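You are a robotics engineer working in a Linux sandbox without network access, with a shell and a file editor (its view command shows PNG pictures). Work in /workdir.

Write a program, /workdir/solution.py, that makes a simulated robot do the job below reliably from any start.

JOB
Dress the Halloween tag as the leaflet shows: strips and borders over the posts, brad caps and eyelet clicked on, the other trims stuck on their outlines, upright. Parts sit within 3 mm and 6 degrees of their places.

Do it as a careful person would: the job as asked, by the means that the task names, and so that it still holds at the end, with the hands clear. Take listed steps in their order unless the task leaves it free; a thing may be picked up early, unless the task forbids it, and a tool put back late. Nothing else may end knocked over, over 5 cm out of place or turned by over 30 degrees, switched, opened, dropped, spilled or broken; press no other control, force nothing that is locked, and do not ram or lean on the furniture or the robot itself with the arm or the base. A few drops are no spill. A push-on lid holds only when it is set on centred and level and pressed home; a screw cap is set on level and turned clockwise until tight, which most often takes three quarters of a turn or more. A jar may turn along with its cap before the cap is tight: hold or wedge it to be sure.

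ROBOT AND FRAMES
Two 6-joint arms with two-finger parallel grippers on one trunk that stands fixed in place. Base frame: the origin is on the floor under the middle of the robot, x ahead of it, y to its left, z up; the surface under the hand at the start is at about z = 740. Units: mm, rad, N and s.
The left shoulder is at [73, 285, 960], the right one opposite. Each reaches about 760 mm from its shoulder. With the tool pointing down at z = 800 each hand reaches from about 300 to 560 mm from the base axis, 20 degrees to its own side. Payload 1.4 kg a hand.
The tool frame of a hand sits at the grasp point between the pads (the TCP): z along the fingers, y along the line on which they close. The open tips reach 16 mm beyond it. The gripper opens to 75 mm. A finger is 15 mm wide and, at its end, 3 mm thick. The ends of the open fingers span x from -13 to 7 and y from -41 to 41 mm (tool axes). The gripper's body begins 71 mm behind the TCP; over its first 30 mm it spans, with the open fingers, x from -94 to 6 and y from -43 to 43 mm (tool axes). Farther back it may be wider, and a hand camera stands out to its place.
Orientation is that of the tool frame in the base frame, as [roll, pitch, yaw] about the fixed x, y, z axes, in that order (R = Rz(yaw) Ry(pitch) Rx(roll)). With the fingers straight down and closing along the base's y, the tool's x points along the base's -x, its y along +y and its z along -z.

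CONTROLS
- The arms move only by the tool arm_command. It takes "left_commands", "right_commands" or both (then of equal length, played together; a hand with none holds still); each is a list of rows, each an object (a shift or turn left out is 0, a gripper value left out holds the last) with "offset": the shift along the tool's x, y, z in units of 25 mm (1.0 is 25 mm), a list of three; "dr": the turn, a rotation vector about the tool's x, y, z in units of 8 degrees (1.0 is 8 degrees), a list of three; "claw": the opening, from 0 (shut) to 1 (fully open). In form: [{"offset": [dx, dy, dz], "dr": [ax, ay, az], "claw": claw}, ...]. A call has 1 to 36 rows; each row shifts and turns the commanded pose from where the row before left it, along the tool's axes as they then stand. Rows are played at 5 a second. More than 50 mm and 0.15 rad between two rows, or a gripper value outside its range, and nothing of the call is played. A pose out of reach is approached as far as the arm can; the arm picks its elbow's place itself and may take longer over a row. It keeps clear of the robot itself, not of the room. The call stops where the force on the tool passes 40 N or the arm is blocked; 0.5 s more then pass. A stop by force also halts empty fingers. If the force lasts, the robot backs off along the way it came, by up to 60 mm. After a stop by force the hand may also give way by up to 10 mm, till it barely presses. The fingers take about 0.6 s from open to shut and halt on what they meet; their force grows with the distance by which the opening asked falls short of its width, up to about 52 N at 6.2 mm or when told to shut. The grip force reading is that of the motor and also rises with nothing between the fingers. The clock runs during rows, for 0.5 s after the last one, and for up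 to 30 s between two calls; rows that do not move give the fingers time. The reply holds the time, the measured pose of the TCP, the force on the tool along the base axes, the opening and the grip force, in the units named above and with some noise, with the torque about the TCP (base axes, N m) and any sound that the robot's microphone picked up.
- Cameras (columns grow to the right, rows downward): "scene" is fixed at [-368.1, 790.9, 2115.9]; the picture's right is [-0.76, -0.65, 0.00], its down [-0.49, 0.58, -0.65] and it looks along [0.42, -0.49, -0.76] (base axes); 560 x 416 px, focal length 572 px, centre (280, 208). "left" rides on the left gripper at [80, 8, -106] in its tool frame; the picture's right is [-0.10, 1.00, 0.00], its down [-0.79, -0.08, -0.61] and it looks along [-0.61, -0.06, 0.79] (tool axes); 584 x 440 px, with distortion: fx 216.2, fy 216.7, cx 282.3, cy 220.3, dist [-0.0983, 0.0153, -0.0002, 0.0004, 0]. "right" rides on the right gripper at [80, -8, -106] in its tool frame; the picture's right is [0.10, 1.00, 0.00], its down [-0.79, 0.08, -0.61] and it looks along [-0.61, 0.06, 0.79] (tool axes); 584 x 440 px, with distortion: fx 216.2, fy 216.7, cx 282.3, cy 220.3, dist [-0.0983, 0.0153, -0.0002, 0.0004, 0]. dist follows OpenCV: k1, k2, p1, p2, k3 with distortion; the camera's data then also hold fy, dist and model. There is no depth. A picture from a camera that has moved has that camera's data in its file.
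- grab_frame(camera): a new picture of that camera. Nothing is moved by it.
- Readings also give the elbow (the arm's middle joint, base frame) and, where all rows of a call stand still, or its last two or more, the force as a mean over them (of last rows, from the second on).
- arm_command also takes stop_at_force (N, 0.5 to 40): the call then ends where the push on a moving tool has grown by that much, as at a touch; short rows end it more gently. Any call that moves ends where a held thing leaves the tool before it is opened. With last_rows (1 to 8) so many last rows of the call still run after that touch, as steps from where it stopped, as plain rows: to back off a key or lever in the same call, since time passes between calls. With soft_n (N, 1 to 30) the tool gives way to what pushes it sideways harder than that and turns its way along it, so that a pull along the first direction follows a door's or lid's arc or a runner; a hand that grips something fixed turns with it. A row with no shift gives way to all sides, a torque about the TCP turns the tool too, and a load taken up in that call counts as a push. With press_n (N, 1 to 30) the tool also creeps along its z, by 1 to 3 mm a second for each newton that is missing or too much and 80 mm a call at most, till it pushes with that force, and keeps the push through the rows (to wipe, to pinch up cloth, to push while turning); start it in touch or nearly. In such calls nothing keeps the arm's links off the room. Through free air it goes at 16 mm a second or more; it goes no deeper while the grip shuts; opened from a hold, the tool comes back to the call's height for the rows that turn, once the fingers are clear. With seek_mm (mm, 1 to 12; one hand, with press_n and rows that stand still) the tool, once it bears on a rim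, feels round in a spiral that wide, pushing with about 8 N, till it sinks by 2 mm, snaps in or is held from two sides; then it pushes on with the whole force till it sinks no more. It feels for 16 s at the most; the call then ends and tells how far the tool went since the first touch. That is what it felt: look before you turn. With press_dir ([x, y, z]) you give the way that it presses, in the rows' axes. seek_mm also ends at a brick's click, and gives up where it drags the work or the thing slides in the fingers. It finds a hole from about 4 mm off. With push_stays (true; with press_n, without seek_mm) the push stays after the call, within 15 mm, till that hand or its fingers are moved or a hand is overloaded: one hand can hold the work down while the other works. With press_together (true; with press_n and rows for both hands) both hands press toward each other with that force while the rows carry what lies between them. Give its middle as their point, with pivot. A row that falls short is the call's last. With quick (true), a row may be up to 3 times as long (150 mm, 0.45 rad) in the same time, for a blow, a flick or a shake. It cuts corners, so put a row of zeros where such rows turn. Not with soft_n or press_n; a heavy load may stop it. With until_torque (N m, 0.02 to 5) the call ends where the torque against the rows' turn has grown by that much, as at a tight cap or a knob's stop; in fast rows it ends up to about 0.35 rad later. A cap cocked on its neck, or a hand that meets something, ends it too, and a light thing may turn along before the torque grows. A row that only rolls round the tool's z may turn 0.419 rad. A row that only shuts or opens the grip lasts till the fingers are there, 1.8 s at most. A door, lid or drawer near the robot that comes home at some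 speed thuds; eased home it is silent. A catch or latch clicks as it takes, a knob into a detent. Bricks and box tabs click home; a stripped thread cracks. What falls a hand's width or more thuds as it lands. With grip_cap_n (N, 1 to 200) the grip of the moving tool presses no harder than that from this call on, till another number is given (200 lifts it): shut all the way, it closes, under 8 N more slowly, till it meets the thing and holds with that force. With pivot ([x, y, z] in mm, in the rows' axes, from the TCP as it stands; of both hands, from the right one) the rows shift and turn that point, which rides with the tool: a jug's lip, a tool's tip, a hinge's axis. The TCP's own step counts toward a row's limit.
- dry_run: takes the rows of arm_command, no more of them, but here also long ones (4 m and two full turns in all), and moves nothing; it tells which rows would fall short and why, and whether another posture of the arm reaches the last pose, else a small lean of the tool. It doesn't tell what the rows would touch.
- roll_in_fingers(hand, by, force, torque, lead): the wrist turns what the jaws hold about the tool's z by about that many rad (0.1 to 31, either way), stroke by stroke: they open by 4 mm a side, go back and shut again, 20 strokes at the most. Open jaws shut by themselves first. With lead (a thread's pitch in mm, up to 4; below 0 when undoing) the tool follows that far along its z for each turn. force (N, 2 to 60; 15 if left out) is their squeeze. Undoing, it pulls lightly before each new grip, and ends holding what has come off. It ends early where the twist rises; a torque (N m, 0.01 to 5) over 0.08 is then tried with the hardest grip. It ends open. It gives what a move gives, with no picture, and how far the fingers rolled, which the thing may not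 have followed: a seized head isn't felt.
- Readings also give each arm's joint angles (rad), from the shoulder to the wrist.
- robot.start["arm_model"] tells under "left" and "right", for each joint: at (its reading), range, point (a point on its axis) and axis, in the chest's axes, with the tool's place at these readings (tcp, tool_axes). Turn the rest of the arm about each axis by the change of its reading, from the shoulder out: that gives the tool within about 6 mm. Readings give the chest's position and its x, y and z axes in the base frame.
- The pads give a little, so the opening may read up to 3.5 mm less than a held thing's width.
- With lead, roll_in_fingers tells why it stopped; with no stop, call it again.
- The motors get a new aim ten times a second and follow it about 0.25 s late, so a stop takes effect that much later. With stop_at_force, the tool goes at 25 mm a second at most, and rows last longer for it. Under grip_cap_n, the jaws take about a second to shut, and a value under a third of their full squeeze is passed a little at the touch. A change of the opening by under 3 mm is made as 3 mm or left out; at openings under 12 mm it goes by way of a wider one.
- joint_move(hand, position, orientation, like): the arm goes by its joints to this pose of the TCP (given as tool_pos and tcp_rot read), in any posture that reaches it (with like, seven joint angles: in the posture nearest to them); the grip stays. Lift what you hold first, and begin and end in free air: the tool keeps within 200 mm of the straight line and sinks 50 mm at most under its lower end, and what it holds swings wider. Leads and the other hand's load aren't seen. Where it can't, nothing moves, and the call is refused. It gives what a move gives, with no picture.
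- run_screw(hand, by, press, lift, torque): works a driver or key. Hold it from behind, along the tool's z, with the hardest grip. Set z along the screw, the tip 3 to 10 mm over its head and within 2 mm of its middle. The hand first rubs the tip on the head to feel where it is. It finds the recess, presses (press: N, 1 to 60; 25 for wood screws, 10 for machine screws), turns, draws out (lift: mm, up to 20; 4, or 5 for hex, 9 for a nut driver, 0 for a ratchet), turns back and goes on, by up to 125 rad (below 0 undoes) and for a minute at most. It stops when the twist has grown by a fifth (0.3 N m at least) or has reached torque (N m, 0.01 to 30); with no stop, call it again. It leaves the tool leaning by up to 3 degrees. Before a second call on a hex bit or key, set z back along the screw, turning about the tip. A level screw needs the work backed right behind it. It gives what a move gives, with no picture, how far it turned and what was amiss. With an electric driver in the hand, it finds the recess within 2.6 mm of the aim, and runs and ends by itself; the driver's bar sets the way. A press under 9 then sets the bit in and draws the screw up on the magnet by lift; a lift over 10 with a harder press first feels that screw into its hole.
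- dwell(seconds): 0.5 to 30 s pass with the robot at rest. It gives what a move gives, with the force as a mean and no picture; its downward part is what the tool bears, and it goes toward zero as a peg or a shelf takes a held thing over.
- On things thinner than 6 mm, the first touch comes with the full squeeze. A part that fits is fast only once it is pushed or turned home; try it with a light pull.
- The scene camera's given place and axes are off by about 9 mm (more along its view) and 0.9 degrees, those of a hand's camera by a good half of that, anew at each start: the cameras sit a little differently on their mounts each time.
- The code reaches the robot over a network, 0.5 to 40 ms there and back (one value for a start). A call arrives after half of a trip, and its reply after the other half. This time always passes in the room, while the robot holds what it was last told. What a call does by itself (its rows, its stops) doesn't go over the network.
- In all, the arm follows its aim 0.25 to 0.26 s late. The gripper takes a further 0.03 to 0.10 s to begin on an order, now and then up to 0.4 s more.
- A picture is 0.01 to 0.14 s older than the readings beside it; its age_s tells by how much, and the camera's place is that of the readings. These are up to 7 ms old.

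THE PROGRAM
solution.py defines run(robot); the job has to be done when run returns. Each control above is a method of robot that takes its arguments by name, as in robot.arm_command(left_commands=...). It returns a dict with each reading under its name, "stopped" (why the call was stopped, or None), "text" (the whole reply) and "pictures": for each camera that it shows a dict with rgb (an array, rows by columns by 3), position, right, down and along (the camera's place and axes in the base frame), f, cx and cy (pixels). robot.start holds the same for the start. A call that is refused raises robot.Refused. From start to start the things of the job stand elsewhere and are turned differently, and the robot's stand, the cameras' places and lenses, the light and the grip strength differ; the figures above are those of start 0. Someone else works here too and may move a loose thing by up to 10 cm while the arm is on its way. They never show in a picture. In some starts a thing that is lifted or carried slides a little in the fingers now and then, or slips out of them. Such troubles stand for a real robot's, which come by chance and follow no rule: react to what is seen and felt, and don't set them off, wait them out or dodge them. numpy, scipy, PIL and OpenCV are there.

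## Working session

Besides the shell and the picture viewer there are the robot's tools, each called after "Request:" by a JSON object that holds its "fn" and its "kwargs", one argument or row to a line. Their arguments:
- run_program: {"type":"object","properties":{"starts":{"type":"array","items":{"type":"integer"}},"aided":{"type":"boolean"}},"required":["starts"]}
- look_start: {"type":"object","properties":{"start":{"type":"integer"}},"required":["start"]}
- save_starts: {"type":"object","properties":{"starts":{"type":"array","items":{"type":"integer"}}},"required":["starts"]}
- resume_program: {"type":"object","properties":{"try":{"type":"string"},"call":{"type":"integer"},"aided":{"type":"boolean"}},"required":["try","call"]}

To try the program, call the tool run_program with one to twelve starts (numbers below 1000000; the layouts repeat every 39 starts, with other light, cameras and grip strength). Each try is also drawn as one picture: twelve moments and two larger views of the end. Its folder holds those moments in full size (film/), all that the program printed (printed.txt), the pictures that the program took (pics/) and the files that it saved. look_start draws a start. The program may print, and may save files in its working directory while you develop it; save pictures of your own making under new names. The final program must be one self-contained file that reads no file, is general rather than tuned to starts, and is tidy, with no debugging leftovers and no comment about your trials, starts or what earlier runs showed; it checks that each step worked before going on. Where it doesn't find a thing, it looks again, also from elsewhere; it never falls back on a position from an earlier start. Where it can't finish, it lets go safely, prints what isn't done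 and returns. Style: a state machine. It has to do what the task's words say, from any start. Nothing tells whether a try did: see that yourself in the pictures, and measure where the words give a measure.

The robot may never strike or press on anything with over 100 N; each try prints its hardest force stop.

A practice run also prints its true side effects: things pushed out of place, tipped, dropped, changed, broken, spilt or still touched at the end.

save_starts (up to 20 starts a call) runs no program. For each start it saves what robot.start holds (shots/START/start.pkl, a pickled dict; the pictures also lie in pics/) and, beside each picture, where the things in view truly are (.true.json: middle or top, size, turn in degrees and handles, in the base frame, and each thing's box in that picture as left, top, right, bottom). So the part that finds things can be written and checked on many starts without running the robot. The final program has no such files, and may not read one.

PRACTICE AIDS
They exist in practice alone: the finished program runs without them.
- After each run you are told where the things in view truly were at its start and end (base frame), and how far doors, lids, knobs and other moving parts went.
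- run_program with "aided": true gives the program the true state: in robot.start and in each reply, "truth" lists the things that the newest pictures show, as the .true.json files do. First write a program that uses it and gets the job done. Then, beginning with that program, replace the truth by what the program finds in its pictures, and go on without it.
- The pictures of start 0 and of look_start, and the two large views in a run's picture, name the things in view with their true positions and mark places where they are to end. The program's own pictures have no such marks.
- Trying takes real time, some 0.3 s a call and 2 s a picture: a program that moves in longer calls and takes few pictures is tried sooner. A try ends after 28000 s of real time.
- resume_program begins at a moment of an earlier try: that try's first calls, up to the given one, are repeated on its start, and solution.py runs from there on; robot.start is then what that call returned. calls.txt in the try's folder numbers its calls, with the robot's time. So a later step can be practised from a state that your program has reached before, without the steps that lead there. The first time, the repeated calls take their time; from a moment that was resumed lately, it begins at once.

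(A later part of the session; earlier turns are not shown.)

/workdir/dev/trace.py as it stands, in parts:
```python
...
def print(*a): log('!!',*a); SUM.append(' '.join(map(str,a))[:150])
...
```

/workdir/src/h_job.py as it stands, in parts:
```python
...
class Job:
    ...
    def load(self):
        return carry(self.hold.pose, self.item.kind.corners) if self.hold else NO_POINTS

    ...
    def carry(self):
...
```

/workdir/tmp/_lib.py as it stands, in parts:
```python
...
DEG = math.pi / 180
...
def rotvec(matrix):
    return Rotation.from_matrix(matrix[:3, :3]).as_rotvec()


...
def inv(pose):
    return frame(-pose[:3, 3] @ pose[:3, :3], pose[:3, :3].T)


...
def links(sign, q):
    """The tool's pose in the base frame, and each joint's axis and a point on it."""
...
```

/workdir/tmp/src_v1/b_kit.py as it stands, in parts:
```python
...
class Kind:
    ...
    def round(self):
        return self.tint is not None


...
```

```bash
cd /workdir && for s in 548 553 561 565 555; do echo "=== $s"; awk '/SEAT goal \[10[0-9]/{f=1} f{print}' runs/049_start$s/trace.txt | grep -v "steer\|SLOW\|     fit" | cut -c1-150 | head -32; done; cat src/e_room.py | sed -n 1,60p
```

```text
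=== 548
[406 t544 r915 c22] SEAT goal [104.4   0.4  -0. ] 45/50/0 open 25
   look #412 r tag=0.86/179 d[ 0.8 -0.9 -0.3] tool [98.5 -6.  21.1] 45/51/0
     hold False [ 7.1  0.2 16.3] anchors [103.8  -0.6   0.8] gap 16.4 
   look #414 r tag=0.83/164 d[-0.6  0.6  0.4] tool [99.1 -6.2 19. ] 45/51/0
     hold False [ 7.1  0.2 16.3] anchors [103.7  -0.1  -0.9] gap 16.4 
   look #416 r tag=0.82/155 d[0.2 0.2 0.9] tool [98.3 -5.8 18.4] 45/51/0
     hold False [ 7.1  0.2 16.3] anchors [103.6  -0.   -1.1] gap 16.4 
[416 t554 r939 c22] CLICK 
   call 419 [] stopped in row 11 (right hand): the arm was blocked; the commanded pose is now the measured one
[419 t562 r970 c22] RELEASE 
!! The eyelet has not clicked; taking it anew where it stands.
[422 t566 r991 c22] CHOOSE ora(-37,-183,0) eye(104,0,0) gre(-25,-254,0) pur(25,-284,0)
[422 t566 r992 c22] APPROACH eyelet left at [101.7   0.6  18.5] -15/28/0 gap 32 cost 4.0 to CLICK [104.   0.   0.]
   look #428 l tag=0.89/197 d[0.5 1.  0.2] tool [85.8 14.2 43.8] -15/22/0
     fault eyelet 0.49 
[428 t579 r1012 c22] REACH 
   look #431 l tag=0.90/155 d[-0.4 -1.1  0.1] tool [98.6  0.3 41.3] -15/28/0
   look #435 l tag=0.87/154 d[-0.4 -1.  -0.4] tool [100.6   1.2  18.9] -15/28/0
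[439 t591 r1028 c23] GRIP 
[440 t592 r1033 c23] CLICK 
   call 443 [] stopped in row 10 (left hand): the arm was blocked (hand on something outside); the commanded pose is now the measured one
[443 t599 r1056 c23] RELEASE 
!! The eyelet has not clicked; taking it anew where it stands.
[446 t603 r1064 c23] CHOOSE 
[446 t603 r1064 c23] APPROACH eyelet left at [101.9   1.2  18.5] -30/28/0 gap 32 cost 3.6 to CLICK [104.   0.   0.]
   look #450 l tag=0.86/240 d[-0.3  0.1 -0.1] tool [84.8 12.6 41.7] -30/22/0
     fault eyelet 0.49 
[450 t607 r1070 c23] REACH 
   look #457 l tag=0.82/172 d[ 0.   1.2 -0.6] tool [100.3   2.   17.3] -30/28/0
[465 t623 r1092 c23] GRIP 
[466 t624 r1096 c23] CLICK 
   call 468 ['heard: snap'] None
=== 553
[393 t533 r916 c25] SEAT goal [104.4   0.4  -0. ] 45/50/0 open 25
   look #398 r tag=0.81/153 d[ 0.3 -0.5  0.1] tool [97.7 -7.3 22.6] 45/50/-1
     hold False [ 6.3  0.  17.7] anchors [104.1  -1.1   2. ] gap 16.8 
   look #401 r tag=0.80/144 d[-0.5 -0.1 -0. ] tool [98.2 -5.8 19.2] 45/51/0
     hold False [ 6.3  0.  17.7] anchors [104.1   0.6  -1.4] gap 16.8 
[401 t542 r939 c25] CLICK 
   call 405 [] stopped in row 11 (right hand): the arm was blocked; the commanded pose is now the measured one
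[405 t554 r985 c25] RELEASE 
!! The eyelet has not clicked; taking it anew where it stands.
[408 t558 r1000 c25] CHOOSE eye(104,0,0) ora(28,-143,0) pur(-37,-270,0) gre(34,-244,21)
[408 t558 r1000 c25] APPROACH eyelet right at [100.3  -1.   18.3] 15/34/0 gap 32 cost 4.5 to CLICK [104.   0.   0.]
   look #412 r tag=0.81/116 d[2.4 0.6 0.7] tool [103.3  -1.1  42.8] 15/35/0
     fault eyelet 0.49 
[412 t564 r1011 c25] REACH 
   look #417 r tag=0.83/133 d[ 0.9 -0.4 -0.2] tool [100.8  -1.1  18.2] 15/35/0
[418 t570 r1018 c25] GRIP 
[419 t571 r1021 c25] CLICK 
   call 421 ['heard: snap'] None
[421 t576 r1035 c25] RELEASE 
[424 t580 r1042 c25] CHOOSE ora(28,-143,0) pur(-37,-270,0) gre(34,-244,21)
[424 t580 r1042 c25] INSPECT 
   look #427 r tag=0.81/306 d[ 1.7 -0.5 -0.1] tool [-88.  -40.   58.8] 39/5/0
   look #430 r tag=0.82/365 d[-0.   2.8  0.4] tool [-13.1 -33.2  58.2] 33/5/0
[430 t586 r1051 c26] FINISH 
!! The tag is dressed.
=== 561
[318 t417 r695 c17] SEAT goal [104.4   0.4   0.4] 45/50/1 open 25
   look #321 r tag=0.84/185 d[ 0.2 -0.3  0. ] tool [98.7 -6.6 22.1] 45/50/1
     hold False [ 5.9 -0.  16.2] anchors [104.3  -0.8   2.7] gap 16.3 
   look #324 r tag=0.87/180 d[-0.3 -0.1  0.1] tool [97.9 -6.2 18.6] 45/49/1
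     hold False [ 5.9 -0.  16.2] anchors [103.1  -0.6  -0.8] gap 16.3 
   look #326 r tag=0.84/175 d[-0.8  0.5  0.1] tool [98.5 -7.2 18.6] 45/49/1
     hold False [ 5.9 -0.  16.2] anchors [103.1  -1.1  -0.8] gap 16.3 
[326 t426 r718 c17] CLICK 
   call 329 [] stopped in row 11 (right hand): the arm was blocked; the commanded pose is now the measured one
[329 t433 r740 c17] RELEASE 
!! The eyelet has not clicked; taking it anew where it stands.
[332 t437 r758 c17] CHOOSE eye(104,0,0) ora(-16,-214,0) pur(23,-274,18) gre(-27,-272,0)
[332 t437 r759 c18] APPROACH eyelet left at [103.    0.6  18.5] -30/16/0 gap 32 cost 2.9 to CLICK [104.   0.   0.]
   look #338 l tag=0.87/239 d[0.2 1.2 0.4] tool [105.    3.7  40.7] -30/16/0
     fault eyelet 0.5 
[338 t450 r774 c19] REACH 
   look #346 l tag=0.85/228 d[ 0.1  0.2 -0.3] tool [104.2   1.2  19.3] -30/16/0
[352 t464 r789 c19] GRIP 
[353 t466 r794 c19] CLICK 
   call 355 ['heard: snap'] None
[355 t470 r806 c19] RELEASE 
[358 t474 r816 c19] CHOOSE ora(-16,-214,0) pur(23,-274,18) gre(-27,-272,0)
[358 t474 r816 c19] INSPECT 
   look #361 l tag=0.90/303 d[ 0.5 -0.3 -0.4] tool [-63.1  24.1  56.1] -46/-10/0
   look #364 l tag=0.89/401 d[-0.6 -2.3  0. ] tool [13.3 20.8 56.2] -38/-10/0
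[364 t480 r826 c19] FINISH 
!! The tag is dressed.
=== 565
[314 t410 r678 c17] SEAT goal [104.6   0.6  -0. ] 45/48/1 open 25
   look #320 r tag=0.89/187 d[-0.3 -0.  -0.2] tool [97.9 -5.8 21.7] 45/48/0
     hold True [ 5.8 -0.1 16.6] anchors [103.4  -0.5   1.8] gap 16.4 
   look #323 r tag=0.85/168 d[-0.5  0.   0.2] tool [99.  -5.1 18.1] 45/48/0
     hold False [ 5.8 -0.1 16.6] anchors [104.    0.4  -1.5] gap 16.4 
[323 t419 r705 c17] CLICK 
[327 t432 r740 c17] RELEASE 
!! The eyelet has not clicked; taking it anew where it stands.
[330 t436 r748 c17] CHOOSE ora(-6,-147,0) pur(3,-239,32) gre(18,-293,0) eye(104,0,0)
[330 t436 r749 c18] APPROACH eyelet right at [103.   -0.6  18.5] 30/16/0 gap 32 cost 2.9 to CLICK [104.   0.   0.]
   look #333 r tag=0.89/193 d[-0.6 -1.4  0. ] tool [102.8  -2.   42.4] 30/16/0
     fault eyelet 0.5 
[333 t442 r755 c18] REACH 
   look #340 r tag=0.86/178 d[-0.4  0.3 -0.3] tool [103.5  -0.9  19.2] 30/17/0
[341 t451 r764 c18] GRIP 
[342 t452 r768 c18] CLICK 
   call 344 ['heard: snap'] None
[344 t456 r778 c18] RELEASE 
[347 t460 r785 c19] CHOOSE ora(-6,-147,0) pur(3,-239,32) gre(18,-293,0)
[347 t460 r785 c19] INSPECT 
   look #350 r tag=0.90/250 d[ 0.3  0.6 -0.2] tool [-80.6 -21.3  56.2] 46/-10/0
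   look #353 r tag=0.89/388 d[-2.1  0.7 -0.7] tool [-15.5 -28.1  56.1] 38/5/0
[353 t466 r795 c19] FINISH 
!! The tag is dressed.
=== 555
[465 t669 r1143 c102] SEAT goal [104.4   0.4   0.2] 45/50/0 open 29
   look #469 r tag=0.76/91 d[-0.2 -0.1 -0.7] tool [99.2 -5.1 21.1] 45/50/0
     hold False [ 7.7  0.4 15.2] anchors [103.3  -0.4   1. ] gap 16.5 
   look #479 r tag=0.75/73 d[0.2 0.  0.7] tool [101.3  -4.   19.1] 45/51/0
     hold False [ 7.7  0.4 15.2] anchors [105.6   0.8  -0.2] gap 16.5 
   look #481 r tag=0.72/68 d[ 0.5 -0.5  0.5] tool [100.2  -2.9  18.2] 45/51/0
     hold False [ 7.7  0.4 15.2] anchors [104.8   1.4  -1.4] gap 16.5 
[481 t684 r1174 c102] CLICK 
   call 484 [] stopped in row 11 (right hand): the arm was blocked; the commanded pose is now the measured one
[484 t692 r1190 c102] RELEASE 
!! The eyelet has not clicked; taking it anew where it stands.
[487 t697 r1198 c102] CHOOSE eye(104,0,0) ora(-26,-129,0) pur(-36,-259,0) gre(20,-289,0)
[487 t697 r1198 c102] APPROACH eyelet right at [98.7 -1.4 17.7] 15/44/0 gap 32 cost 5.6 to CLICK [104.   0.   0.]
   look #491 r tag=0.93/80 d[ 0.2 -1.   0.5] tool [99.5 -2.3 43.3] 15/44/0
     fault eyelet None 
     confirm False eyelet [104.    0.    1.5] lean 0 yaw 0 
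!! The eyelet is not where it was.
[491 t702 r1205 c103] CHOOSE ora(-26,-129,0) pur(-36,-259,0) gre(20,-289,0)
[491 t702 r1205 c103] SEARCH 
   look #494 r tag=0.82/253 d[-0.6  1.4 -0.3] tool [ 49.1 -27.8  46. ] 27/35/0
[494 t704 r1208 c103] CHOOSE 
[494 t704 r1208 c103] SEARCH 
   look #499 l tag=0.84/164 d[0.7 0.7 0.3] tool [ 68.7 102.1  46.8] -21/35/0
[499 t714 r1218 c103] CHOOSE 
[499 t714 r1218 c103] SEARCH 
   look #504 r tag=0.81/166 d[ 0.7 -1.8  0.2] tool [  72.2 -122.3   48.6] 18/35/0
[504 t725 r1229 c103] CHOOSE 
[504 t725 r1229 c103] SEARCH 
   look #507 r tag=0.85/322 d[ 0.3 -0.6  0.3] tool [-52.1  34.7  50.6] 39/20/0
[507 t728 r1233 c103] CHOOSE 
[507 t728 r1233 c103] SEARCH 
   look #510 r tag=0.87/244 d[-0.8  1.5  0.3] tool [ -50.5 -117.    50.8] 23/5/0


# ---------------------------------------------------------------- keeping clear

def blocks(half_x, half_y, top, *centres):
    return [prism(box(-half_x, half_x, -half_y, half_y) + centre, BOARD_Z, top) for centre in pairs(*centres)]


# What is built onto the board: the tag with its posts and its nest, and the stands that the parts come on.
POST_BODIES = [prism(ring(2.5, 8, post), 0, POST_HEIGHT) for post in POSTS]
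FIXTURES = [prism(BOARD, TABLE_Z, BOARD_Z), prism(TAG_OUTLINE, BOARD_Z, 0), *POST_BODIES,
            *blocks(11, 3, 0, 65, 63, 65, -63, -82, 63, -82, -63), *blocks(3, 10, 0, 123, 24, 123, -24, -123, 24, -123, -24),
            *blocks(5, 5, STAND_Z, 60, 105, 60, -105, -60, 105, -60, -105), *blocks(6, 6, STAND_Z, 35, 200, 35, 260),
            *blocks(10.5, 6, STAND_Z, 100, 200, 100, 260), *blocks(21, 32, STAND_Z, -40, 230),
            *blocks(3, 11, STAND_Z, -124, 230), *blocks(9, 12, STAND_Z, 95, -190, 95, -270),
            *blocks(9, 9, STAND_Z, 20, -170, 20, -230, 20, -290), *blocks(10, 10, STAND_Z, -60, -230)]
LEAFLET_FOOT, LEAFLET_LEAN, LEAFLET_TOP, LEAFLET_HALF_WIDTH = 164, 25 * DEG, 262, 212
LEAFLET = pairs(0, -13, 128, 262, 200, -13).repeat(2, 0)
LEAFLET = np.c_[LEAFLET[:, 0] + LEAFLET_FOOT, [LEAFLET_HALF_WIDTH, -LEAFLET_HALF_WIDTH] * 3, LEAFLET[:, 1]]
FLOOR = at_height(box(-600, TABLE_FRONT, -700, 700), TABLE_Z)
CLOTH = prism(pairs(150, -470, 170, -420, 210, -397, 258, -352, 330, -400, 330, -560, 165, -550), TABLE_Z, 40)
WALL = prism(box(-520, 360, -700, -610), TABLE_Z, 1000)
BODY_ROOM = 4.0


def skin(rings, pitch):
    """Points round a body that is given as rectangles: z, x range, y range."""
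    return np.concatenate([edge(box(*cut[1:]), cut[0], LIGHT, pitch)[:, :3] for cut in rings] +
                          [at_height(box(*cut[1:]), cut[0]) for cut in rings])


FINGER_SKIN = np.r_[skin(finger_rings(TIP, 12, 9, 6, 3, 0), 3.5), skin(finger_rings(-4, -8, -13, -18, -24, -32), 7)]
BODY_SKIN = np.r_[skin([(-43, -92, 8, -36, 36), (-64, -94, 11, -45, 45), (-125, -94, 11, -45, 45), (-190, -94, 11, -45, 45)], 18),
                  skin([(z, 66, 102, -24, 24) for z in (-97, -138)], 10)]


@functools.lru_cache(256)
def finger_points(gap):
    return np.r_[FINGER_SKIN + EY * gap / 2, (FINGER_SKIN + EY * gap / 2) * (1, -1, 1)]


class Relief:
    """The heights of all that a hand must keep off, as maps with cells of 1 mm."""

    CORNER, CELLS = np.array([-520, -700]), (880, 1400)

    def __init__(self, bodies):
        heights = np.full(self.CELLS, TABLE_Z, np.float32)
        self.highest = max(corners[:, 2].max() for corners in bodies)
        for corners in sorted([*bodies, CLOTH, WALL], key=lambda corners: corners[:, 2].max()):
            outline = np.round((corners[:, :2] - self.CORNER)[:, ::-1] * 8).astype(np.int32)
            cv2.fillConvexPoly(heights, cv2.convexHull(outline), float(corners[:, 2].max()), shift=3)
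        x, y = (np.arange(count) + low for count, low in zip(self.CELLS, self.CORNER))
        slope = np.minimum((x[x > LEAFLET_FOOT] - LEAFLET_FOOT) / math.tan(LEAFLET_LEAN) + TABLE_Z + 10, LEAFLET_TOP)
        heights[np.ix_(x > LEAFLET_FOOT, abs(y) < LEAFLET_HALF_WIDTH)] = slope[:, None]
        self.maps = {0: heights}

    def height(self, points, margin=0):
        """The ground under points, taking in what stands up to the margin aside."""
        if margin not in self.maps:
```

```bash
cd /workdir && cat tools/d7.py; cat tools/v1.py; cat tools/lib.py | head -40; cat tools/pl.py
```

```text
from rp import *
import re,os
for d in sorted(glob.glob('/workdir/runs/04[0-7]*')):
    if not os.path.exists(d+'/moves.pkl'): continue
    M=pickle.load(open(d+'/moves.pkl','rb')); L=open(d+'/trace.txt').read().splitlines(); kind=None
    heard={int(l.split()[1]) for l in L if l.startswith('   call') and 'snap' in l}
    for i,l in enumerate(L):
        m=re.match(r'\[(\d+) .*?\] (\w+) ?(.*)',l)
        if not m: continue
        if m.group(2)=='APPROACH': kind=m.group(3).split()[0]
        if m.group(2)=='SEAT': goal=m.group(3)[-22:]
        if m.group(2)=='CLICK':
            n=int(m.group(1)); P=[x for x in M if x['state']=='click' and n<=x['n']<n+3]
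            if not P or (kind!='eyelet' and len(P)==1): continue
            sg=-1 if P[0]['side']=='left' else 1; a=carry(links(sg,P[0]['q0'])[0],(0,0,12))
            print(d[-12:],kind,goal,' | '.join('%.1f,%.1f%s'%(norm((carry(links(sg,x['q1'])[0],(0,0,12))-a)[:2]),(carry(links(sg,x['q1'])[0],(0,0,12))-a)[2],' SNAP'*(x['n']+1 in heard)) for x in P))
from rp import *
R=Run(sys.argv[1]); ns=eval(sys.argv[2]); N=sorted(R.N)
ims=[]
for n in ns:
    n=min(N,key=lambda m:abs(m-n)); v=R.view(n); f=v.d['fits']
    ims.append(label(draw(v,[(KINDS[k].shape,p) for k,p,sc,c in f[-1:]],int(sys.argv[4]) if len(sys.argv)>4 else 1,eval(sys.argv[5]) if len(sys.argv)>5 else None),'%d %s %s'%(n,v.d['state'],v.d['side'])))
sheet('/workdir/tmp/a.png',ims,int(sys.argv[3]) if len(sys.argv)>3 else 3)
import sys,glob,pickle,time
sys.path.insert(0,'/workdir/tools')
src=''.join(open(f).read() for f in sorted(glob.glob('/workdir/src/*.py')))
open('/workdir/tmp/_lib.py','w').write(src)
exec(compile(src,'/workdir/tmp/_lib.py','exec'))
np.set_printoptions(precision=2,suppress=True,linewidth=200)
def save(f,im): cv2.imwrite(f,np.clip(im,0,255).astype(np.uint8)[...,::-1] if im.ndim==3 else np.clip(im,0,255).astype(np.uint8))
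def draw(view,items,s=3,crop=None,reach=1.5):
    im=cv2.resize(np.clip(view.rgb,0,255).astype(np.uint8),None,fx=s,fy=s,interpolation=cv2.INTER_CUBIC); allp=[]
    for shape,pose in items:
        rows=view.probes(shape,pose)
        if not len(rows): continue
        off,_,con,us=view.measure(rows,pose,reach); px=view.project(carry(pose,rows[:,:3])); allp.append(px)
        for p,o,c,u in zip(px,off,con,us):
            col=(0,255,0) if abs(o)<.8 and c>shape.contrast*.7 else (255,0,0) if u else (0,128,255)
            cv2.circle(im,tuple(int(round(v)) for v in ((p+.5)*s-.5)*4),4,col,-1,cv2.LINE_AA,2)
    if crop is not None:
        if len(crop)==2:
            c=np.concatenate(allp).mean(0) if allp else (292,150); x0=int(np.clip(c[0]-crop[0]/2,0,584-crop[0])); y0=int(np.clip(c[1]-crop[1]/2,0,440-crop[1])); crop=(x0,y0,x0+crop[0],y0+crop[1])
        im=im[crop[1]*s:crop[3]*s,crop[0]*s:crop[2]*s].copy()
    return im
def sheet(f,ims,cols):
    h=max(i.shape[0] for i in ims); w=max(i.shape[1] for i in ims); rows=-(-len(ims)//cols); M=np.zeros((rows*h,cols*w,3),np.uint8)
    for k,i in enumerate(ims): M[k//cols*h:k//cols*h+i.shape[0],k%cols*w:k%cols*w+i.shape[1]]=np.clip(i,0,255)
    save(f,M)
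def label(im,t):
    im=np.ascontiguousarray(im); cv2.putText(im,str(t),(3,13),0,.45,(0,0,0),3); cv2.putText(im,str(t),(3,13),0,.45,(0,255,255),1); return im
def given(d):
    U,_,V=np.linalg.svd(np.array([d['right'],d['down'],d['along']]).T); return frame(d['position'],U@V)
def mkview(d):
    v=View(dict(rgb=d['rgb'],f=d['focal'][0],fy=d['focal'][1],cx=d['centre'][0]+.5,cy=d['centre'][1]+.5,dist=d['dist'])); v.pose=d['pose'].copy(); return v
gam=lambda im,g=.6:255*(np.clip(im,0,255)/255.)**g
big=lambda im,s:cv2.resize(np.asarray(im,np.float32),None,fx=s,fy=s,interpolation=cv2.INTER_CUBIC)
def planeview(v,origin,a,b,ra,rb,s,step=10,g=.6,marks=True):
    """columns along a (range ra), rows along b (range rb, increasing upward)"""
    A=np.arange(ra[0],ra[1],1/s); B=np.arange(rb[1],rb[0],-1/s)
    P=np.asarray(origin,float)+A[None,:,None]*np.asarray(a,float)+B[:,None,None]*np.asarray(b,float)
    m=np.ascontiguousarray(gam(v.sample(v.project(P)),g).astype(np.uint8))
    if marks: gridon(m,ra,rb,s,step)
    return m
from rp import *
class Rb:
    def __init__(s,n): s.start=pickle.load(open(f'/workdir/shots/{n}/start.pkl','rb'))
def state(run,n):
    R=Run(run); rb=Rb(0); arms=[Arm(rb,'left'),Arm(rb,'right')]
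    for a in arms:
        d=[v for v in R.V if v['side']==a.side and v['n']<=n][-1]; a.errors,a.from_base,a.given_mount,a.q=d['errors'].copy(),d['from_base'],d['given_mount'],d['q']; a.parked=d['n']!=n
    i=[k for k,v in enumerate(R.V) if v['n']==n][0]; d=R.V[min(i+1,len(R.V)-1)]
    B=Bench(); B.items=[Item(KINDS[k],p.copy(),placed=pl) for k,p,pl in d['items']]
    return arms,B
def show(P,plan):
    if not plan: return None
    put=P.put(plan.arm,plan.hold,plan.place)
    return '%s c%.1f pick %s %s gap %.0f q3 %.2f -> %s %s lean %.0f put %s q3 %.2f'%(plan.arm.side,plan.cost,plan.pick.tool[:3,3],ytr(plan.pick.tool),plan.pick.gap,plan.arm.joints_for(plan.pick.tool)[2],plan.place.fix.name,plan.place.pose[:3,3],lean_of(plan.place.pose)/DEG,ytr(put.tool),plan.arm.joints_for(put.tool)[2])
def tryplan(run,n,k,near=None):
    arms,B=state(run,n); place=leaflet()[k]; its=B.loose(place.kind); it=min(its,key=lambda i:norm(i.middle[:2]-(near or (0,0))))
    print(run,n,it.kind.name,it.pose[:3,3],'lean %.0f head %.0f'%(lean_of(it.pose)/DEG,math.atan2(it.pose[1,2],it.pose[0,2])/DEG),[a.base()[:3,3] for a in arms])
    for m in (False,True):
        P=Planner(arms,B,it,m); print('  ',m,show(P,P.plan(place)))
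    return arms,B,it,place,P
```

```bash
cd /workdir && grep -n -A14 "def click" tmp/src_bak6/h_job.py; grep -n "RAMP =" tmp/src_bak6/h_job.py; cd tools && sed -i "s#04\[0-7\]\*#04[0-9]*#" d7.py && python d7.py | grep eyelet; python - <<'E'
from rp import *
import re
for s in (548,553,561,565,560,581):
    d='/workdir/runs/049_start%d'%s
    M=pickle.load(open(d+'/moves.pkl','rb'))
    P=[x for x in M if x['state']=='click']
    print(s)
    for x in P[-9:]:
        sg=-1 if x['side']=='left' else 1
        a=carry(links(sg,x['q0'])[0],(6,0,14)); b=carry(links(sg,x['q1'])[0],(6,0,14)); T=links(sg,x['q0'])[0]
        print('  ',x['n'],x['side'],len(x['aims']),'tilt %.0f'%(math.acos(-T[2,2])/DEG),'moved',b-a,'rot',rotvec(links(sg,x['q1'])[0]@inv(T))/DEG,'dq',np.round((x['aims'][min(4,len(x['aims'])-1)]-x['q0']),3).tolist(),'F',x['force'],(x['stopped'] or '')[:60],'%.0f'%x['real'])
E
```

```text
369:    def click(self):
370-        for force in (24, 28, 32) if self.item.kind is EYELET else (19, 23, 27):
371-            if not self.arm.snapped:
372-                self.arm.push(carry(self.hold.pose, self.item.kind.middle), RAMP * force)
373-        return State.RELEASE
374-
375-    def lay(self):
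376-        arm, back = self.arm, inv(self.hold.pose)
377-        arm.glide(shifted(self.goal, EZ * 6) @ back, pitch=4)
378-        arm.steer(shifted(self.goal, EZ * 6) @ back, carry(self.hold.pose, self.item.kind.anchors), 2.0, 2.5)
379-        if self.plan.place.fix is Fix.NONE:
380-            arm.glide(shifted(self.goal, EZ * -0.7) @ back, pitch=1.5, rest=1)
381-        else:
382-            self.align(shifted(self.goal, EZ * 1.2))
383-            arm.settle(shifted(self.goal, EZ * 1.2) @ inv(self.hold.pose), carry(self.hold.pose, self.item.kind.anchors), 0.7, 1.0)
32:RAMP = np.array([0.3, 0.55, 0.8, 1, 1, 1, 0.6, 0.2, 0])
040_start390 eyelet  -0.1] 30/46/1 open 29 0.9,-2.7 SNAP
042_start473 eyelet -0.1] -30/46/1 open 29 0.7,-1.2 SNAP
042_start478 eyelet  -0.1] 45/49/0 open 25 1.2,-2.1 SNAP
042_start486 eyelet  -0.1] 45/48/0 open 25 2.5,-3.2 | 3.0,-3.4 | 3.3,-5.3
042_start486 eyelet  -0.1] 60/43/0 open 25 0.6,-0.4 | 1.0,0.2 | 1.3,-3.0
042_start489 eyelet  -0.1] 90/48/0 open 25 0.2,0.3 | 0.6,-1.2 SNAP
042_start495 eyelet -0.1] 30/47/-1 open 25 0.5,-2.5 SNAP
042_start499 eyelet  -0.1] 45/48/0 open 25 1.1,-3.6 SNAP
046_start473 eyelet -0.1] -75/50/0 open 25 1.6,-0.9 SNAP
046_start486 eyelet -0.1] 90/49/-1 open 25 0.1,-1.9 SNAP
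047_start509 eyelet   1. ] 45/49/1 open 25 0.2,-0.3 | 2.6,-3.2
047_start516 eyelet  -0.1] 45/49/0 open 25 1.5,-3.0 SNAP
047_start518 eyelet   0.5] 45/48/0 open 25 0.9,-2.8 SNAP
047_start520 eyelet   1. ] 45/54/1 open 29 2.6,-4.9 SNAP
047_start524 eyelet   1.6] 45/51/0 open 25 1.2,-2.4 SNAP
047_start525 eyelet  1.9] -45/49/1 open 25 1.5,-3.3 SNAP
047_start527 eyelet  0.6] -45/51/1 open 25 1.3,-2.1 SNAP
049_start548 eyelet  -0. ] 45/50/0 open 25 0.3,0.1 | 0.6,0.8 | 0.6,-3.3
049_start548 eyelet  -0. ] 45/50/0 open 25 0.1,0.1 | 1.2,0.3 | 0.3,-0.9
049_start548 eyelet  -0. ] 45/50/0 open 25 0.0,0.0 | 1.5,-1.1 SNAP
049_start553 eyelet  -0. ] 45/50/0 open 25 0.1,0.0 | 0.5,-0.1 | 1.5,-0.4
049_start553 eyelet  -0. ] 45/50/0 open 25 0.1,-0.1 | 0.5,-1.3 SNAP
049_start555 eyelet   0.2] 45/50/0 open 29 1.0,-0.5 | 0.9,-1.0 | 1.9,-3.9
049_start560 eyelet  0.1] -45/49/0 open 25 0.0,0.1 | 0.3,-0.7 | 1.4,-0.6
049_start561 eyelet   0.4] 45/50/1 open 25 1.1,0.2 | 1.5,-1.3 | 0.8,-2.5
049_start561 eyelet   0.4] 45/50/1 open 25 0.0,0.0 | 0.6,-2.1 SNAP
049_start563 eyelet -0. ] -45/48/1 open 25 0.5,-0.1 | 0.4,-0.8 | 0.7,-0.6
049_start563 eyelet -0. ] -45/48/1 open 25 0.0,0.0 | 0.9,-2.0 SNAP
049_start565 eyelet  -0. ] 45/48/1 open 25 0.7,0.3 | 0.9,-0.5 | 1.4,-0.6
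049_start565 eyelet  -0. ] 45/48/1 open 25 0.0,0.0 | 1.1,-1.7 SNAP
049_start569 eyelet   -0.1] 0/48/0 open 29 0.4,0.4 | 0.5,-0.3 | 0.4,-0.4
049_start569 eyelet   -0.1] 0/48/0 open 29 0.0,0.0 | 1.3,-1.2 SNAP
049_start571 eyelet  -0.1] 0/47/-1 open 29 0.1,-0.1 | 0.3,0.6 | 3.0,-2.2
049_start581 eyelet 1.9] -45/53/-1 open 25 0.1,-0.2 | 0.2,-2.2 SNAP
548
   358 right 9 tilt 30 moved [ 0.36 -0.15 -0.99] rot [ 0.19 -0.21  0.  ] dq [0.0, 0.107, 0.068, 0.159, 0.012, -0.004] F [-0.3, -0.9, -1.0]  6
   416 right 3 tilt 53 moved [ 0.19 -0.21  0.09] rot [-0.04  0.04  0.  ] dq [-0.002, 0.017, 0.005, 0.038, 0.002, -0.0] F [-1.8, -1.5, 1.9]  4
   417 right 9 tilt 53 moved [-0.26 -0.36  0.69] rot [-0.22 -0.12 -0.15] dq [0.0, 0.191, 0.119, 0.409, 0.042, -0.006] F [-2.2, -1.9, 0.1]  16
   418 right 9 tilt 53 moved [ 0.42  0.09 -4.15] rot [ 0.83 -1.88  0.04] dq [0.0, 0.223, 0.139, 0.478, 0.048, -0.006] F [-10.3, -8.3, 8.2] stopped in row 11 (right hand): the arm was blocked; the com 10
   440 left 3 tilt 28 moved [0.  0.1 0.1] rot [0. 0. 0.] dq [-0.001, 0.005, -0.014, 0.012, 0.0, 0.001] F [-0.4, -1.1, -0.6]  4
   441 left 9 tilt 28 moved [-0.56 -1.14  0.2 ] rot [-0.14 -0.14  0.  ] dq [0.0, 0.167, 0.095, 0.182, -0.012, -0.0] F [2.0, -0.5, 1.7]  11
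   442 left 9 tilt 28 moved [ 0.56  0.74 -1.28] rot [-0.25 -0.59  0.23] dq [0.0, 0.194, 0.111, 0.214, -0.013, -0.0] F [-1.6, 0.2, 3.1] stopped in row 10 (left hand): the arm was blocked (hand on  8
   466 left 3 tilt 27 moved [0. 0. 0.] rot [0. 0. 0.] dq [-0.0, 0.001, -0.003, 0.002, 0.001, -0.0] F [1.6, -0.5, 0.3]  3
   467 left 9 tilt 27 moved [ 0.3   1.46 -1.11] rot [0.23 0.4  0.17] dq [0.0, 0.166, 0.095, 0.174, 0.015, -0.001] F [-1.7, -0.3, 0.8]  8
553
   318 right 9 tilt 2 moved [ 0.3  -0.41 -0.79] rot [-0.06 -0.01 -0.06] dq [0.0, 0.107, 0.052, -0.043, -0.055, -0.001] F [-0.6, -0.4, -0.3]  9
   349 right 3 tilt 30 moved [0.33 0.21 0.  ] rot [ 0.05 -0.1   0.  ] dq [-0.0, 0.01, 0.006, -0.01, 0.0, -0.002] F [-0.3, -0.7, 1.0]  3
   350 right 9 tilt 30 moved [-0.01 -0.12 -0.7 ] rot [-0.07  0.03 -0.03] dq [0.0, 0.092, 0.062, 0.161, 0.004, -0.004] F [-0.4, -0.3, -1.6]  8
   401 right 3 tilt 52 moved [0.1  0.01 0.  ] rot [ 0.03  0.02 -0.01] dq [-0.0, 0.019, -0.002, -0.002, -0.003, 0.004] F [-2.5, 0.4, 2.5]  4
   402 right 9 tilt 52 moved [-0.21  0.47 -0.08] rot [ 0.25 -0.01  0.17] dq [0.0, 0.176, 0.11, 0.387, 0.07, -0.004] F [1.1, 1.3, 0.4]  15
   403 right 9 tilt 52 moved [-0.42  0.93 -0.36] rot [ 0.15 -0.33 -0.02] dq [0.0, 0.205, 0.128, 0.452, 0.083, -0.006] F [0.1, 0.3, 1.0]  17
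   404 right 9 tilt 52 moved [-2.33 -2.89 -3.75] rot [ 0.04 -1.59 -0.05] dq [0.0, 0.234, 0.147, 0.521, 0.094, -0.006] F [-12.1, -6.8, 10.4] stopped in row 11 (right hand): the arm was blocked; the com 9
   419 right 3 tilt 35 moved [ 0.   0.1 -0.1] rot [-0.  0. -0.] dq [0.001, 0.0, -0.001, 0.001, 0.001, 0.001] F [0.7, 0.4, -0.1]  4
   420 right 9 tilt 35 moved [-0.14 -0.54 -1.19] rot [-0.1  -0.2  -0.21] dq [0.0, 0.175, 0.104, 0.25, -0.015, -0.006] F [-4.6, -1.7, 0.5]  10
561
   236 right 3 tilt 6 moved [ 0.26 -0.12  0.12] rot [-0.    0.17  0.17] dq [0.0, 0.02, -0.015, 0.004, -0.002, -0.006] F [-1.2, -1.6, 1.3]  4
   237 right 9 tilt 6 moved [-0.1  0.3 -1. ] rot [ 0. -0.  0.] dq [0.0, 0.099, 0.045, -0.101, 0.064, 0.007] F [0.4, 0.3, -0.1]  7
   261 right 3 tilt 6 moved [-0.  -0.1 -0.1] rot [ 0. -0.  0.] dq [0.002, 0.007, 0.01, -0.011, 0.003, 0.001] F [-0.6, -0.6, 2.3]  4
   262 right 9 tilt 6 moved [ 0.39 -0.79 -1.3 ] rot [ 0.    0.   -0.11] dq [0.0, 0.08, 0.035, -0.133, 0.003, 0.0] F [-0.9, -1.7, -0.4]  10
   326 right 3 tilt 43 moved [-0.61  0.91  0.2 ] rot [-0.    0.    0.11] dq [0.002, 0.012, 0.016, 0.014, 0.003, -0.001] F [-1.2, -1.6, 1.6]  5
   327 right 9 tilt 43 moved [ 0.45  0.59 -1.56] rot [ 0.43 -0.14 -0.2 ] dq [0.0, 0.159, 0.098, 0.33, 0.035, -0.002] F [0.3, -1.1, 1.5]  10
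   328 right 9 tilt 44 moved [ 1.   -1.56 -1.21] rot [ 0.67 -0.7  -0.4 ] dq [0.0, 0.185, 0.114, 0.389, 0.042, -0.003] F [0.3, 0.3, 1.7] stopped in row 11 (right hand): the arm was blocked; the com 7
   353 left 3 tilt 17 moved [0. 0. 0.] rot [0. 0. 0.] dq [0.003, 0.0, 0.005, -0.0, -0.004, -0.001] F [-1.4, 0.5, -0.2]  4
   354 left 9 tilt 17 moved [-0.23  0.58 -2.1 ] rot [-0.07  0.1   0.25] dq [0.0, 0.147, 0.08, 0.063, -0.006, 0.001] F [-1.3, -0.6, 1.4]  8
565
   237 right 9 tilt 1 moved [ 0.02  0.5  -0.81] rot [ 0.02 -0.08  0.06] dq [0.0, 0.091, 0.043, -0.088, -0.0, -0.0] F [1.2, 0.7, 1.2]  7
   261 right 3 tilt 1 moved [ 0.   0.1 -0. ] rot [-0.  0.  0.] dq [-0.0, 0.006, 0.009, -0.009, -0.0, -0.004] F [-0.3, -0.4, 1.2]  5
   262 right 9 tilt 1 moved [-0.55  0.08 -1.31] rot [-0.01 -0.16  0.17] dq [0.0, 0.073, 0.036, -0.091, 0.005, 0.0] F [0.0, -0.1, -1.1]  9
   323 right 3 tilt 48 moved [-0.21  0.71  0.3 ] rot [ 0.11  0.17 -0.3 ] dq [-0.0, 0.02, -0.003, -0.005, -0.001, 0.011] F [-2.6, -2.9, 3.3]  4
   324 right 9 tilt 48 moved [ 0.93 -0.27 -0.81] rot [ 0.16  0.35 -0.13] dq [0.0, 0.15, 0.096, 0.365, 0.051, -0.006] F [-0.6, -1.3, 1.0]  9
   325 right 9 tilt 48 moved [-0.8   1.05 -0.08] rot [ 0.22  0.03 -0.08] dq [0.0, 0.175, 0.112, 0.423, 0.062, -0.008] F [-1.8, -1.7, 3.1]  11
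   326 right 9 tilt 48 moved [-0.26 -0.03 -0.13] rot [-0.06  0.32 -0.23] dq [0.0, 0.2, 0.128, 0.485, 0.071, -0.01] F [-2.0, -2.1, 1.4]  11
   342 right 3 tilt 16 moved [0. 0. 0.] rot [0. 0. 0.] dq [0.001, -0.003, 0.01, -0.009, 0.0, 0.001] F [-0.4, -1.3, 1.0]  3
   343 right 9 tilt 16 moved [ 0.1 -1.1 -1.7] rot [ 0. -0. -0.] dq [0.0, 0.15, 0.08, 0.059, 0.005, -0.002] F [-0.4, 0.4, 1.8]  8
560
   240 right 9 tilt 32 moved [-0.08  2.23  0.3 ] rot [ 0.06 -0.1   0.34] dq [0.0, 0.134, 0.079, 0.177, 0.007, -0.002] F [1.3, 0.2, -0.3]  11
   278 right 3 tilt 5 moved [ 0.32 -0.01 -0.89] rot [-0.06 -0.1  -0.  ] dq [0.002, 0.011, 0.008, -0.005, 0.007, 0.005] F [1.1, 1.7, 2.6]  4
   279 right 9 tilt 5 moved [-0.85 -1.25 -0.91] rot [-0.22  0.19  0.07] dq [0.0, 0.118, 0.063, 0.043, -0.068, 0.007] F [-1.4, -2.1, -2.0]  12
   356 left 3 tilt 3 moved [ 0.11 -0.09 -0.2 ] rot [ 0.    0.   -0.11] dq [-0.001, 0.012, -0.0, -0.002, -0.002, -0.0] F [-0.5, 0.4, 1.4]  4
   357 left 9 tilt 3 moved [-0.9  -0.85 -0.58] rot [ 0.17  0.06 -0.17] dq [0.0, 0.102, 0.047, -0.082, 0.005, -0.004] F [-0.3, 0.3, 0.6]  6
   408 left 3 tilt 50 moved [ 0.  -0.   0.1] rot [-0. -0. -0.] dq [-0.002, 0.021, -0.005, -0.011, -0.007, 0.01] F [-3.6, 1.6, 3.1]  4
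   409 left 9 tilt 50 moved [-0.17 -0.26 -0.77] rot [-0.19 -0.21 -0.16] dq [0.0, 0.171, 0.106, 0.35, 0.091, -0.013] F [-1.4, 2.2, 0.9]  17
   410 left 9 tilt 50 moved [-0.32 -1.05  0.05] rot [-0.14 -0.46 -0.28] dq [0.0, 0.199, 0.123, 0.411, 0.106, -0.015] F [-1.2, 1.8, 2.4]  17
   411 left 9 tilt 51 moved [ 1.07  2.77 -3.52] rot [ 0.62 -1.87  0.34] dq [0.0, 0.228, 0.141, 0.474, 0.121, -0.017] F [-6.5, 3.8, 5.3] stopped in row 11 (left hand): the arm was blocked; the comm 11
581
   194 left 9 tilt 19 moved [0.54 0.28 0.1 ] rot [-0.08 -0.15  0.  ] dq [0.0, 0.125, 0.067, 0.064, 0.009, -0.002] F [0.9, -0.5, -1.5]  12
   220 right 3 tilt 28 moved [-0.11  0.39 -0.  ] rot [-0.03  0.05 -0.17] dq [0.001, 0.015, -0.004, -0.007, 0.005, 0.004] F [-2.5, -1.8, 2.0]  4
   221 right 9 tilt 28 moved [ 0.28 -1.25 -0.8 ] rot [-0.17  0.1  -0.11] dq [0.0, 0.133, 0.077, 0.148, 0.01, -0.002] F [-4.4, -2.9, -0.4]  8
   308 left 3 tilt 1 moved [-0.09 -0.27 -0.  ] rot [ 0.06 -0.01 -0.12] dq [0.0, 0.009, 0.006, -0.003, 0.004, 0.002] F [0.7, -0.9, 1.7]  3
   309 left 9 tilt 1 moved [-0.5   0.21 -0.4 ] rot [ 0.06 -0.01 -0.  ] dq [0.0, 0.089, 0.043, -0.08, 0.03, -0.002] F [-0.5, 0.5, 0.4]  8
   342 right 3 tilt 2 moved [ 0.66  0.34 -1.53] rot [ 0.2  -0.2   0.11] dq [0.0, 0.011, 0.008, -0.007, 0.001, -0.006] F [1.2, 0.5, 2.6]  4
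   343 right 9 tilt 2 moved [ 0.18 -0.98 -0.9 ] rot [ 0.   -0.   -0.23] dq [0.0, 0.099, 0.047, -0.076, 0.006, -0.003] F [-1.0, -0.5, 0.3]  5
   404 left 3 tilt 53 moved [-0.1  0.  -0.2] rot [-0. -0.  0.] dq [-0.001, 0.014, 0.003, 0.033, 0.0, 0.002] F [0.6, 0.1, -0.1]  4
   405 left 9 tilt 53 moved [-0.08 -0.04 -2.02] rot [ 0.26 -0.08  0.03] dq [0.0, 0.172, 0.108, 0.392, 0.076, -0.003] F [-2.0, 0.8, 0.8]  14
```

```bash
cd /workdir && cat src/f_bench.py; awk '/SEAT goal \[10[0-9]/{f=1} f{print}' runs/049_start555/trace.txt | grep -v "steer\|SLOW" | cut -c1-150 | sed -n 18,26p;  cd tools && python v1.py 049_start555 "[491,494,499,504]" 2 1
```

```text
# ---------------------------------------------------------------- what lies where

STANDS = [(STRIP, 0, 105), (STRIP, 0, -105), (PUMPKINS, 100, 230), (BONES, 35, 230), (CAT, -40, 230), (BAT, -124, 230),
          (POISON, 95, -190), (VENOM, 95, -270)]
NEAR_SIGHT, SIGHT, FAR_SIGHT = 170.0, 240.0, 330.0     # how far a round part is seen well, cannot be missed, can still be told
FULL_VOTE = 0.4
PALE_FIXTURES = [corners for corners in FIXTURES if corners[:, 2].max() == STAND_Z] + [LEAFLET, FLOOR]


def tipped(degrees, heading=0.0):
    """The turn that leans a part's axis so far toward this heading."""
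    return rot(EZ * heading) @ rot(EY * degrees * DEG)


def lean_of(pose):
    return math.acos(np.clip(pose[2, 2], -1, 1))


# How a round part may rest: its lean in degrees, the headings to try, whether it is propped on something,
# and the handicap of that guess.
RESTS = [(CAP, 0, 1, False, 0), (CAP, 180, 1, False, 0), (CAP, 90, 12, False, 0.08),
         (EYELET, 92, 24, False, 0), (EYELET, 120, 12, True, 0.12), (EYELET, 65, 12, True, 0.15),
         (EYELET, 0, 1, False, 0.2), (EYELET, 180, 1, False, 0.2),
         *((kind, *rest) for kind in ROSETTES
           for rest in ((0, 1, False, 0), (25, 8, True, 0.06), (180, 1, False, 0.12), (90, 8, False, 0.12)))]
# The levels on which a flat part may rest, and whether it is propped.
FLAT_RESTS = [(STAND_Z, False), (0, False), (BOARD_Z, False), (TABLE_Z, False), (-1, True)]
ON_POSTS = [(6, True), (POST_HEIGHT, True)]


def sighted(eye, point, height):
    """Where the line of sight through a point has this height."""
    return eye + (point - eye) * (eye[2] - height) / (eye[2] - point[2])


def levels_along(ground, eye, point, above):
    """The levels on which a thing may lie whose middle, so far above them, is on this line of sight."""
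    def near(level):
        return set(np.round(ground.height(sighted(eye, point, level + above)[:2] + ring(3, 4))).tolist())

    met = {level for level in set.union(*map(near, (TABLE_Z, BOARD_Z, STAND_Z))) if level < 15}
    return [level for level in met if level in near(level)] or sorted(met)[:1]


def settled(ground, eye, kind, pose):
    """A propped part, slid along the line of sight to where it just touches the ground."""
    steps = np.arange(-12.0, 12.5)
    shifts = steps[:, None] * unit(pose[:3, 3] - eye)
    gaps = ground.over(carry(pose, kind.filling) + shifts[:, None])
    return shifted(pose, shifts[np.argmin(abs(gaps) + 0.15 * abs(steps))])


def is_propped(pose):
    return 4 < (lean_of(pose) / DEG) % 90 < 86


def level_spread(pose, mm, degrees, yaw=0.0):
    """Covariance of a pose in its own axes, from its scatter along and about level axes with this yaw."""
    own = np.kron(np.eye(2), pose[:3, :3].T @ rot(EZ * yaw))
    return own @ spread(mm, degrees) @ own.T


def resting_doubt(pose, sideways, propped, yaw=15.0):
    """Covariance of a thing that lies level or else is propped on something."""
    height, lean = (3.0, 20.0) if propped else (0.3, 0.5)
    return level_spread(pose, (sideways, sideways, height), (lean, lean, yaw))


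@dataclass(eq=False)
class Item:
    """One part of the kit, where it was last seen."""
    kind: Kind
    pose: np.ndarray
    distance: float = math.inf                      # from how far
    placed: bool = False
    votes: dict = field(default_factory=dict)       # what speaks for each kind and lean that it may have

    @property
    def middle(self):
        return carry(self.pose, self.kind.middle)

    def corners(self):
        return [carry(self.pose, body.corners) for body in self.kind.bodies]

    def off_sight(self, eye, point):
        """How far it lies beside the line of sight through a point."""
        return norm(np.cross(self.middle - eye, unit(point - eye)))


class Bench:
    """The parts that have been found, kept up to date from each picture."""

    def __init__(self):
        self.items = []
        self.failed = collections.defaultdict(list)     # for each kind, the poses of the tool that did not work

    def loose(self, kind):
        return [item for item in self.items if item.kind is kind and not item.placed]

    def alike(self, kind):
        """The loose parts that one of this kind may have been taken for."""
        return [item for item in self.items if kind.round and item.kind.round and item.kind.hue == kind.hue and not item.placed]

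    def bodies(self, but=None):
        return FIXTURES + [corners for item in self.items if item is not but for corners in item.corners()]

    def blockers(self, but=None, flat_too=True):
        return [(body, item.pose) for item in self.items if item is not but and (flat_too or item.kind.round)
                for body in item.kind.bodies]

    def used_up(self, kind):
        return sum(item.placed for item in self.items if item.kind is kind) == (len(POSTS) if kind is CAP else 1)

    def ground(self, but=None):
        """The heights of what may bear a loose part."""
        flats = [corners for item in self.items if item is not but and not item.kind.round for corners in item.corners()]
        return Relief([corners for corners in FIXTURES if corners[:, 2].max() < POST_HEIGHT] + flats)

    def explanations(self, view, ground, hue, point):
        """For each kind and lean of round part that explains a patch of this hue: how well, and its pose."""
        eye, guesses, results = view.pose[:3, 3], [], {}
        pale = PALE_FIXTURES + [corners for item in self.items if not item.kind.round for corners in item.corners()]
        for level in levels_along(ground, eye, point, 7):
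            portrait = Portrait(view, sighted(eye, point, level + 7), hue, pale)
            for kind, lean, count, propped, handicap in RESTS:
                if kind.hue == hue and portrait.share_seen > 0.85 and not self.used_up(kind):
                    turns = [tipped(lean, 2 * math.pi * k / count) for k in range(count)]
                    share, middle, turn = max(((*portrait.match(kind, turn), turn) for turn in turns), key=first)
                    middle = sighted(eye, middle, level + ((kind.middle - kind.corners) @ turn[2]).max())
                    guesses.append((share - handicap, kind, lean, frame(middle - turn @ kind.middle, turn), propped))
        for merit, kind, lean, guess, propped in guesses:
            if merit > max(0.3, max(map(first, guesses)) - 0.3):
                fit = view.fit(kind.shape, guess, resting_doubt(guess, 2.0, propped), view.reach(guess, 2.0))
                pose = settled(ground, eye, kind, fit.pose) if propped else fit.pose
                merit += 0.5 * fit.score
                if (kind, lean) == (CAP, 180):
                    merit += 4 * np.clip(view.hollow(pose) - 0.12, -0.05, 0.12) * (fit.score > 0.35)
                if fit.score > 0.3 and merit > 0.85:
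                    sunk = ground.over(carry(pose, 0.4 * kind.middle + 0.6 * kind.filling)) < 0
                    results[kind, lean] = max((merit - 0.15 * sunk, pose), results.get((kind, lean), (0,)), key=first)
        return results

    def identify(self, view, ground, hue, point, earlier):
        """The round part that best explains a patch, weighed with the votes of earlier pictures; or None."""
        eye, results = view.pose[:3, 3], self.explanations(view, ground, hue, point)
        if not results:
            return None
        best, pose = max(results.values(), key=first)
        weight = min(1.0, (NEAR_SIGHT / norm(pose[:3, 3] - eye)) ** 2)
        votes = collections.Counter({rest: vote * 0.7 ** weight for rest, vote in earlier.items()})
        votes.update({rest: weight * max(0.0, FULL_VOTE + merit - best) for rest, (merit, _) in results.items()})
        kind, _ = rest = max(results, key=votes.get)
        return Item(kind, results[rest][1], norm(results[rest][1][:3, 3] - eye), votes=votes)

    def notice(self, view):
        """Take in the round parts that a picture shows anew or from nearer, and forget those that are gone."""
        eye, ground = view.pose[:3, 3], self.ground()
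        known = {hue: [corners for item in self.items if item.kind.hue == hue and (item.placed or not item.kind.round)
                       for corners in item.corners()] + [LEAFLET, FLOOR] + POST_BODIES * (hue == GOLD_HUE) for hue in HUES}
        view.heed([])
        patches = view.patches(known)
        for item in [item for item in self.items if item.kind.round and not item.placed]:
            distance = norm(item.middle - eye)
            if distance < min(SIGHT, 1.2 * item.distance) and self.in_view(view, item):
                if not any(hue == item.kind.hue and item.off_sight(eye, point) < 12 for hue, point in patches):
                    self.items.remove(item)
        for hue, point in patches:
            same = [item for item in self.items if item.kind.round and item.kind.hue == hue and item.off_sight(eye, point) < 12]
            old = min(same, key=lambda item: item.off_sight(eye, point), default=None)
            if old is None and norm(point - eye) < FAR_SIGHT or old and not old.placed and norm(old.middle - eye) < old.distance:
                view.heed(self.blockers(but=old, flat_too=False))
                new = self.identify(view, ground, hue, point, old.votes if old else {})
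                if new:
                    self.enter(new, old)

    def enter(self, new, old=None):
        """Note a sighting; it stands for any loose part that was thought to be in that spot."""
        twins = [item for item in self.items if item.kind.round and norm(item.middle - new.middle) < 11]
        old = old or next(iter(twins), None)
        if old is None:
            self.items.append(new)
        elif not old.placed:
            old.kind, old.pose, old.distance, old.votes = new.kind, new.pose, new.distance, new.votes
            self.items = [item for item in self.items if item is old or item.placed or item not in twins]

    def in_view(self, view, item):
        view.heed(self.blockers(but=item))
        return view.sees(item.middle + at_height(ring(8, 6), 3), 2.0).all()

    def fit(self, view, item, cov, slack):
        """Fit a part that is within the slack of where it is thought to be; a small one's size tells nothing of its distance."""
        view.heed(self.blockers(but=item))
        fit = view.best_fit(item.kind.shape, item.pose, cov, view.reach(item.pose, slack))
        if item.kind.radius < 25:
            sight, turn = unit(carry(fit.pose, item.kind.middle) - view.pose[:3, 3]), item.pose[:3, :3]
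            weight = turn @ np.linalg.solve(cov[:3, :3], sight @ turn)
            fit.pose = shifted(fit.pose, sight * (weight @ (item.pose - fit.pose)[:3, 3]) / (weight @ sight))
        return fit

    def seek(self, view, item, centre):
        """The pose of a flat part that lies anyhow around this point, or None."""
        kind, eye, ground, results = item.kind, view.pose[:3, 3], self.ground(but=item), []
        view.heed(self.blockers(but=item))
        step = min(3.0 / kind.radius, 0.15)
        count = int(math.pi / step / (2 if kind in TWO_FACED else 1))
        guesses = [(item.pose, is_propped(item.pose))]
        for found in view.scan(kind.shape, centre, 115, -1.0, yaw_of(item.pose) + np.arange(-count, count + 1) * step):
            for level, propped in FLAT_RESTS + ON_POSTS * bool(kind.tips < 0 and abs(found[1, 3]) < 80):
                top = sighted(eye, found[:3, 3] + EZ * kind.height, level + kind.height)
                guesses.append((flat(*top[:2], level, yaw_of(found)), propped))
        for guess, propped in guesses:
            if abs(ground.over(carry(guess, kind.filling * 0.9))) < (12 if propped else 1.6):
                fit = view.fit(kind.shape, guess, resting_doubt(guess, 3.0, propped, 4.0), view.reach(guess, 3.0))
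                if fit.sure:
                    pose = settled(ground, eye, kind, fit.pose) if propped and kind.radius < 50 else fit.pose
                    results.append((fit.count * fit.score * (0.85 if propped else 1.0), pose))
        return max(results, key=first)[1] if results else None

    def confirm(self, view, item):
        """Find a part anew in a picture that was aimed at it; tell whether it is there."""
        item.distance = math.inf
        self.notice(view)
        if not item.kind.round:
            pose = self.seek(view, item, item.pose[:3, 3])
            item.pose = item.pose if pose is None else pose
            return pose is not None
        return item in self.items and item.distance < math.inf
[487 t697 r1198 c102] CHOOSE eye(104,0,0) ora(-26,-129,0) pur(-36,-259,0) gre(20,-289,0)
[487 t697 r1198 c102] APPROACH eyelet right at [98.7 -1.4 17.7] 15/44/0 gap 32 cost 5.6 to CLICK [104.   0.   0.]
   look #491 r tag=0.93/80 d[ 0.2 -1.   0.5] tool [99.5 -2.3 43.3] 15/44/0
     fit eyelet 0.38/0.46/23 moved [-0.8  0.3 -0. ] -> [103.2   0.3   1.5] lean 0.0 yaw -0.2
     fault eyelet None 
     confirm False eyelet [104.    0.    1.5] lean 0 yaw 0 
!! The eyelet is not where it was.
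[491 t702 r1205 c103] CHOOSE ora(-26,-129,0) pur(-36,-259,0) gre(20,-289,0)
[491 t702 r1205 c103] SEARCH 
```

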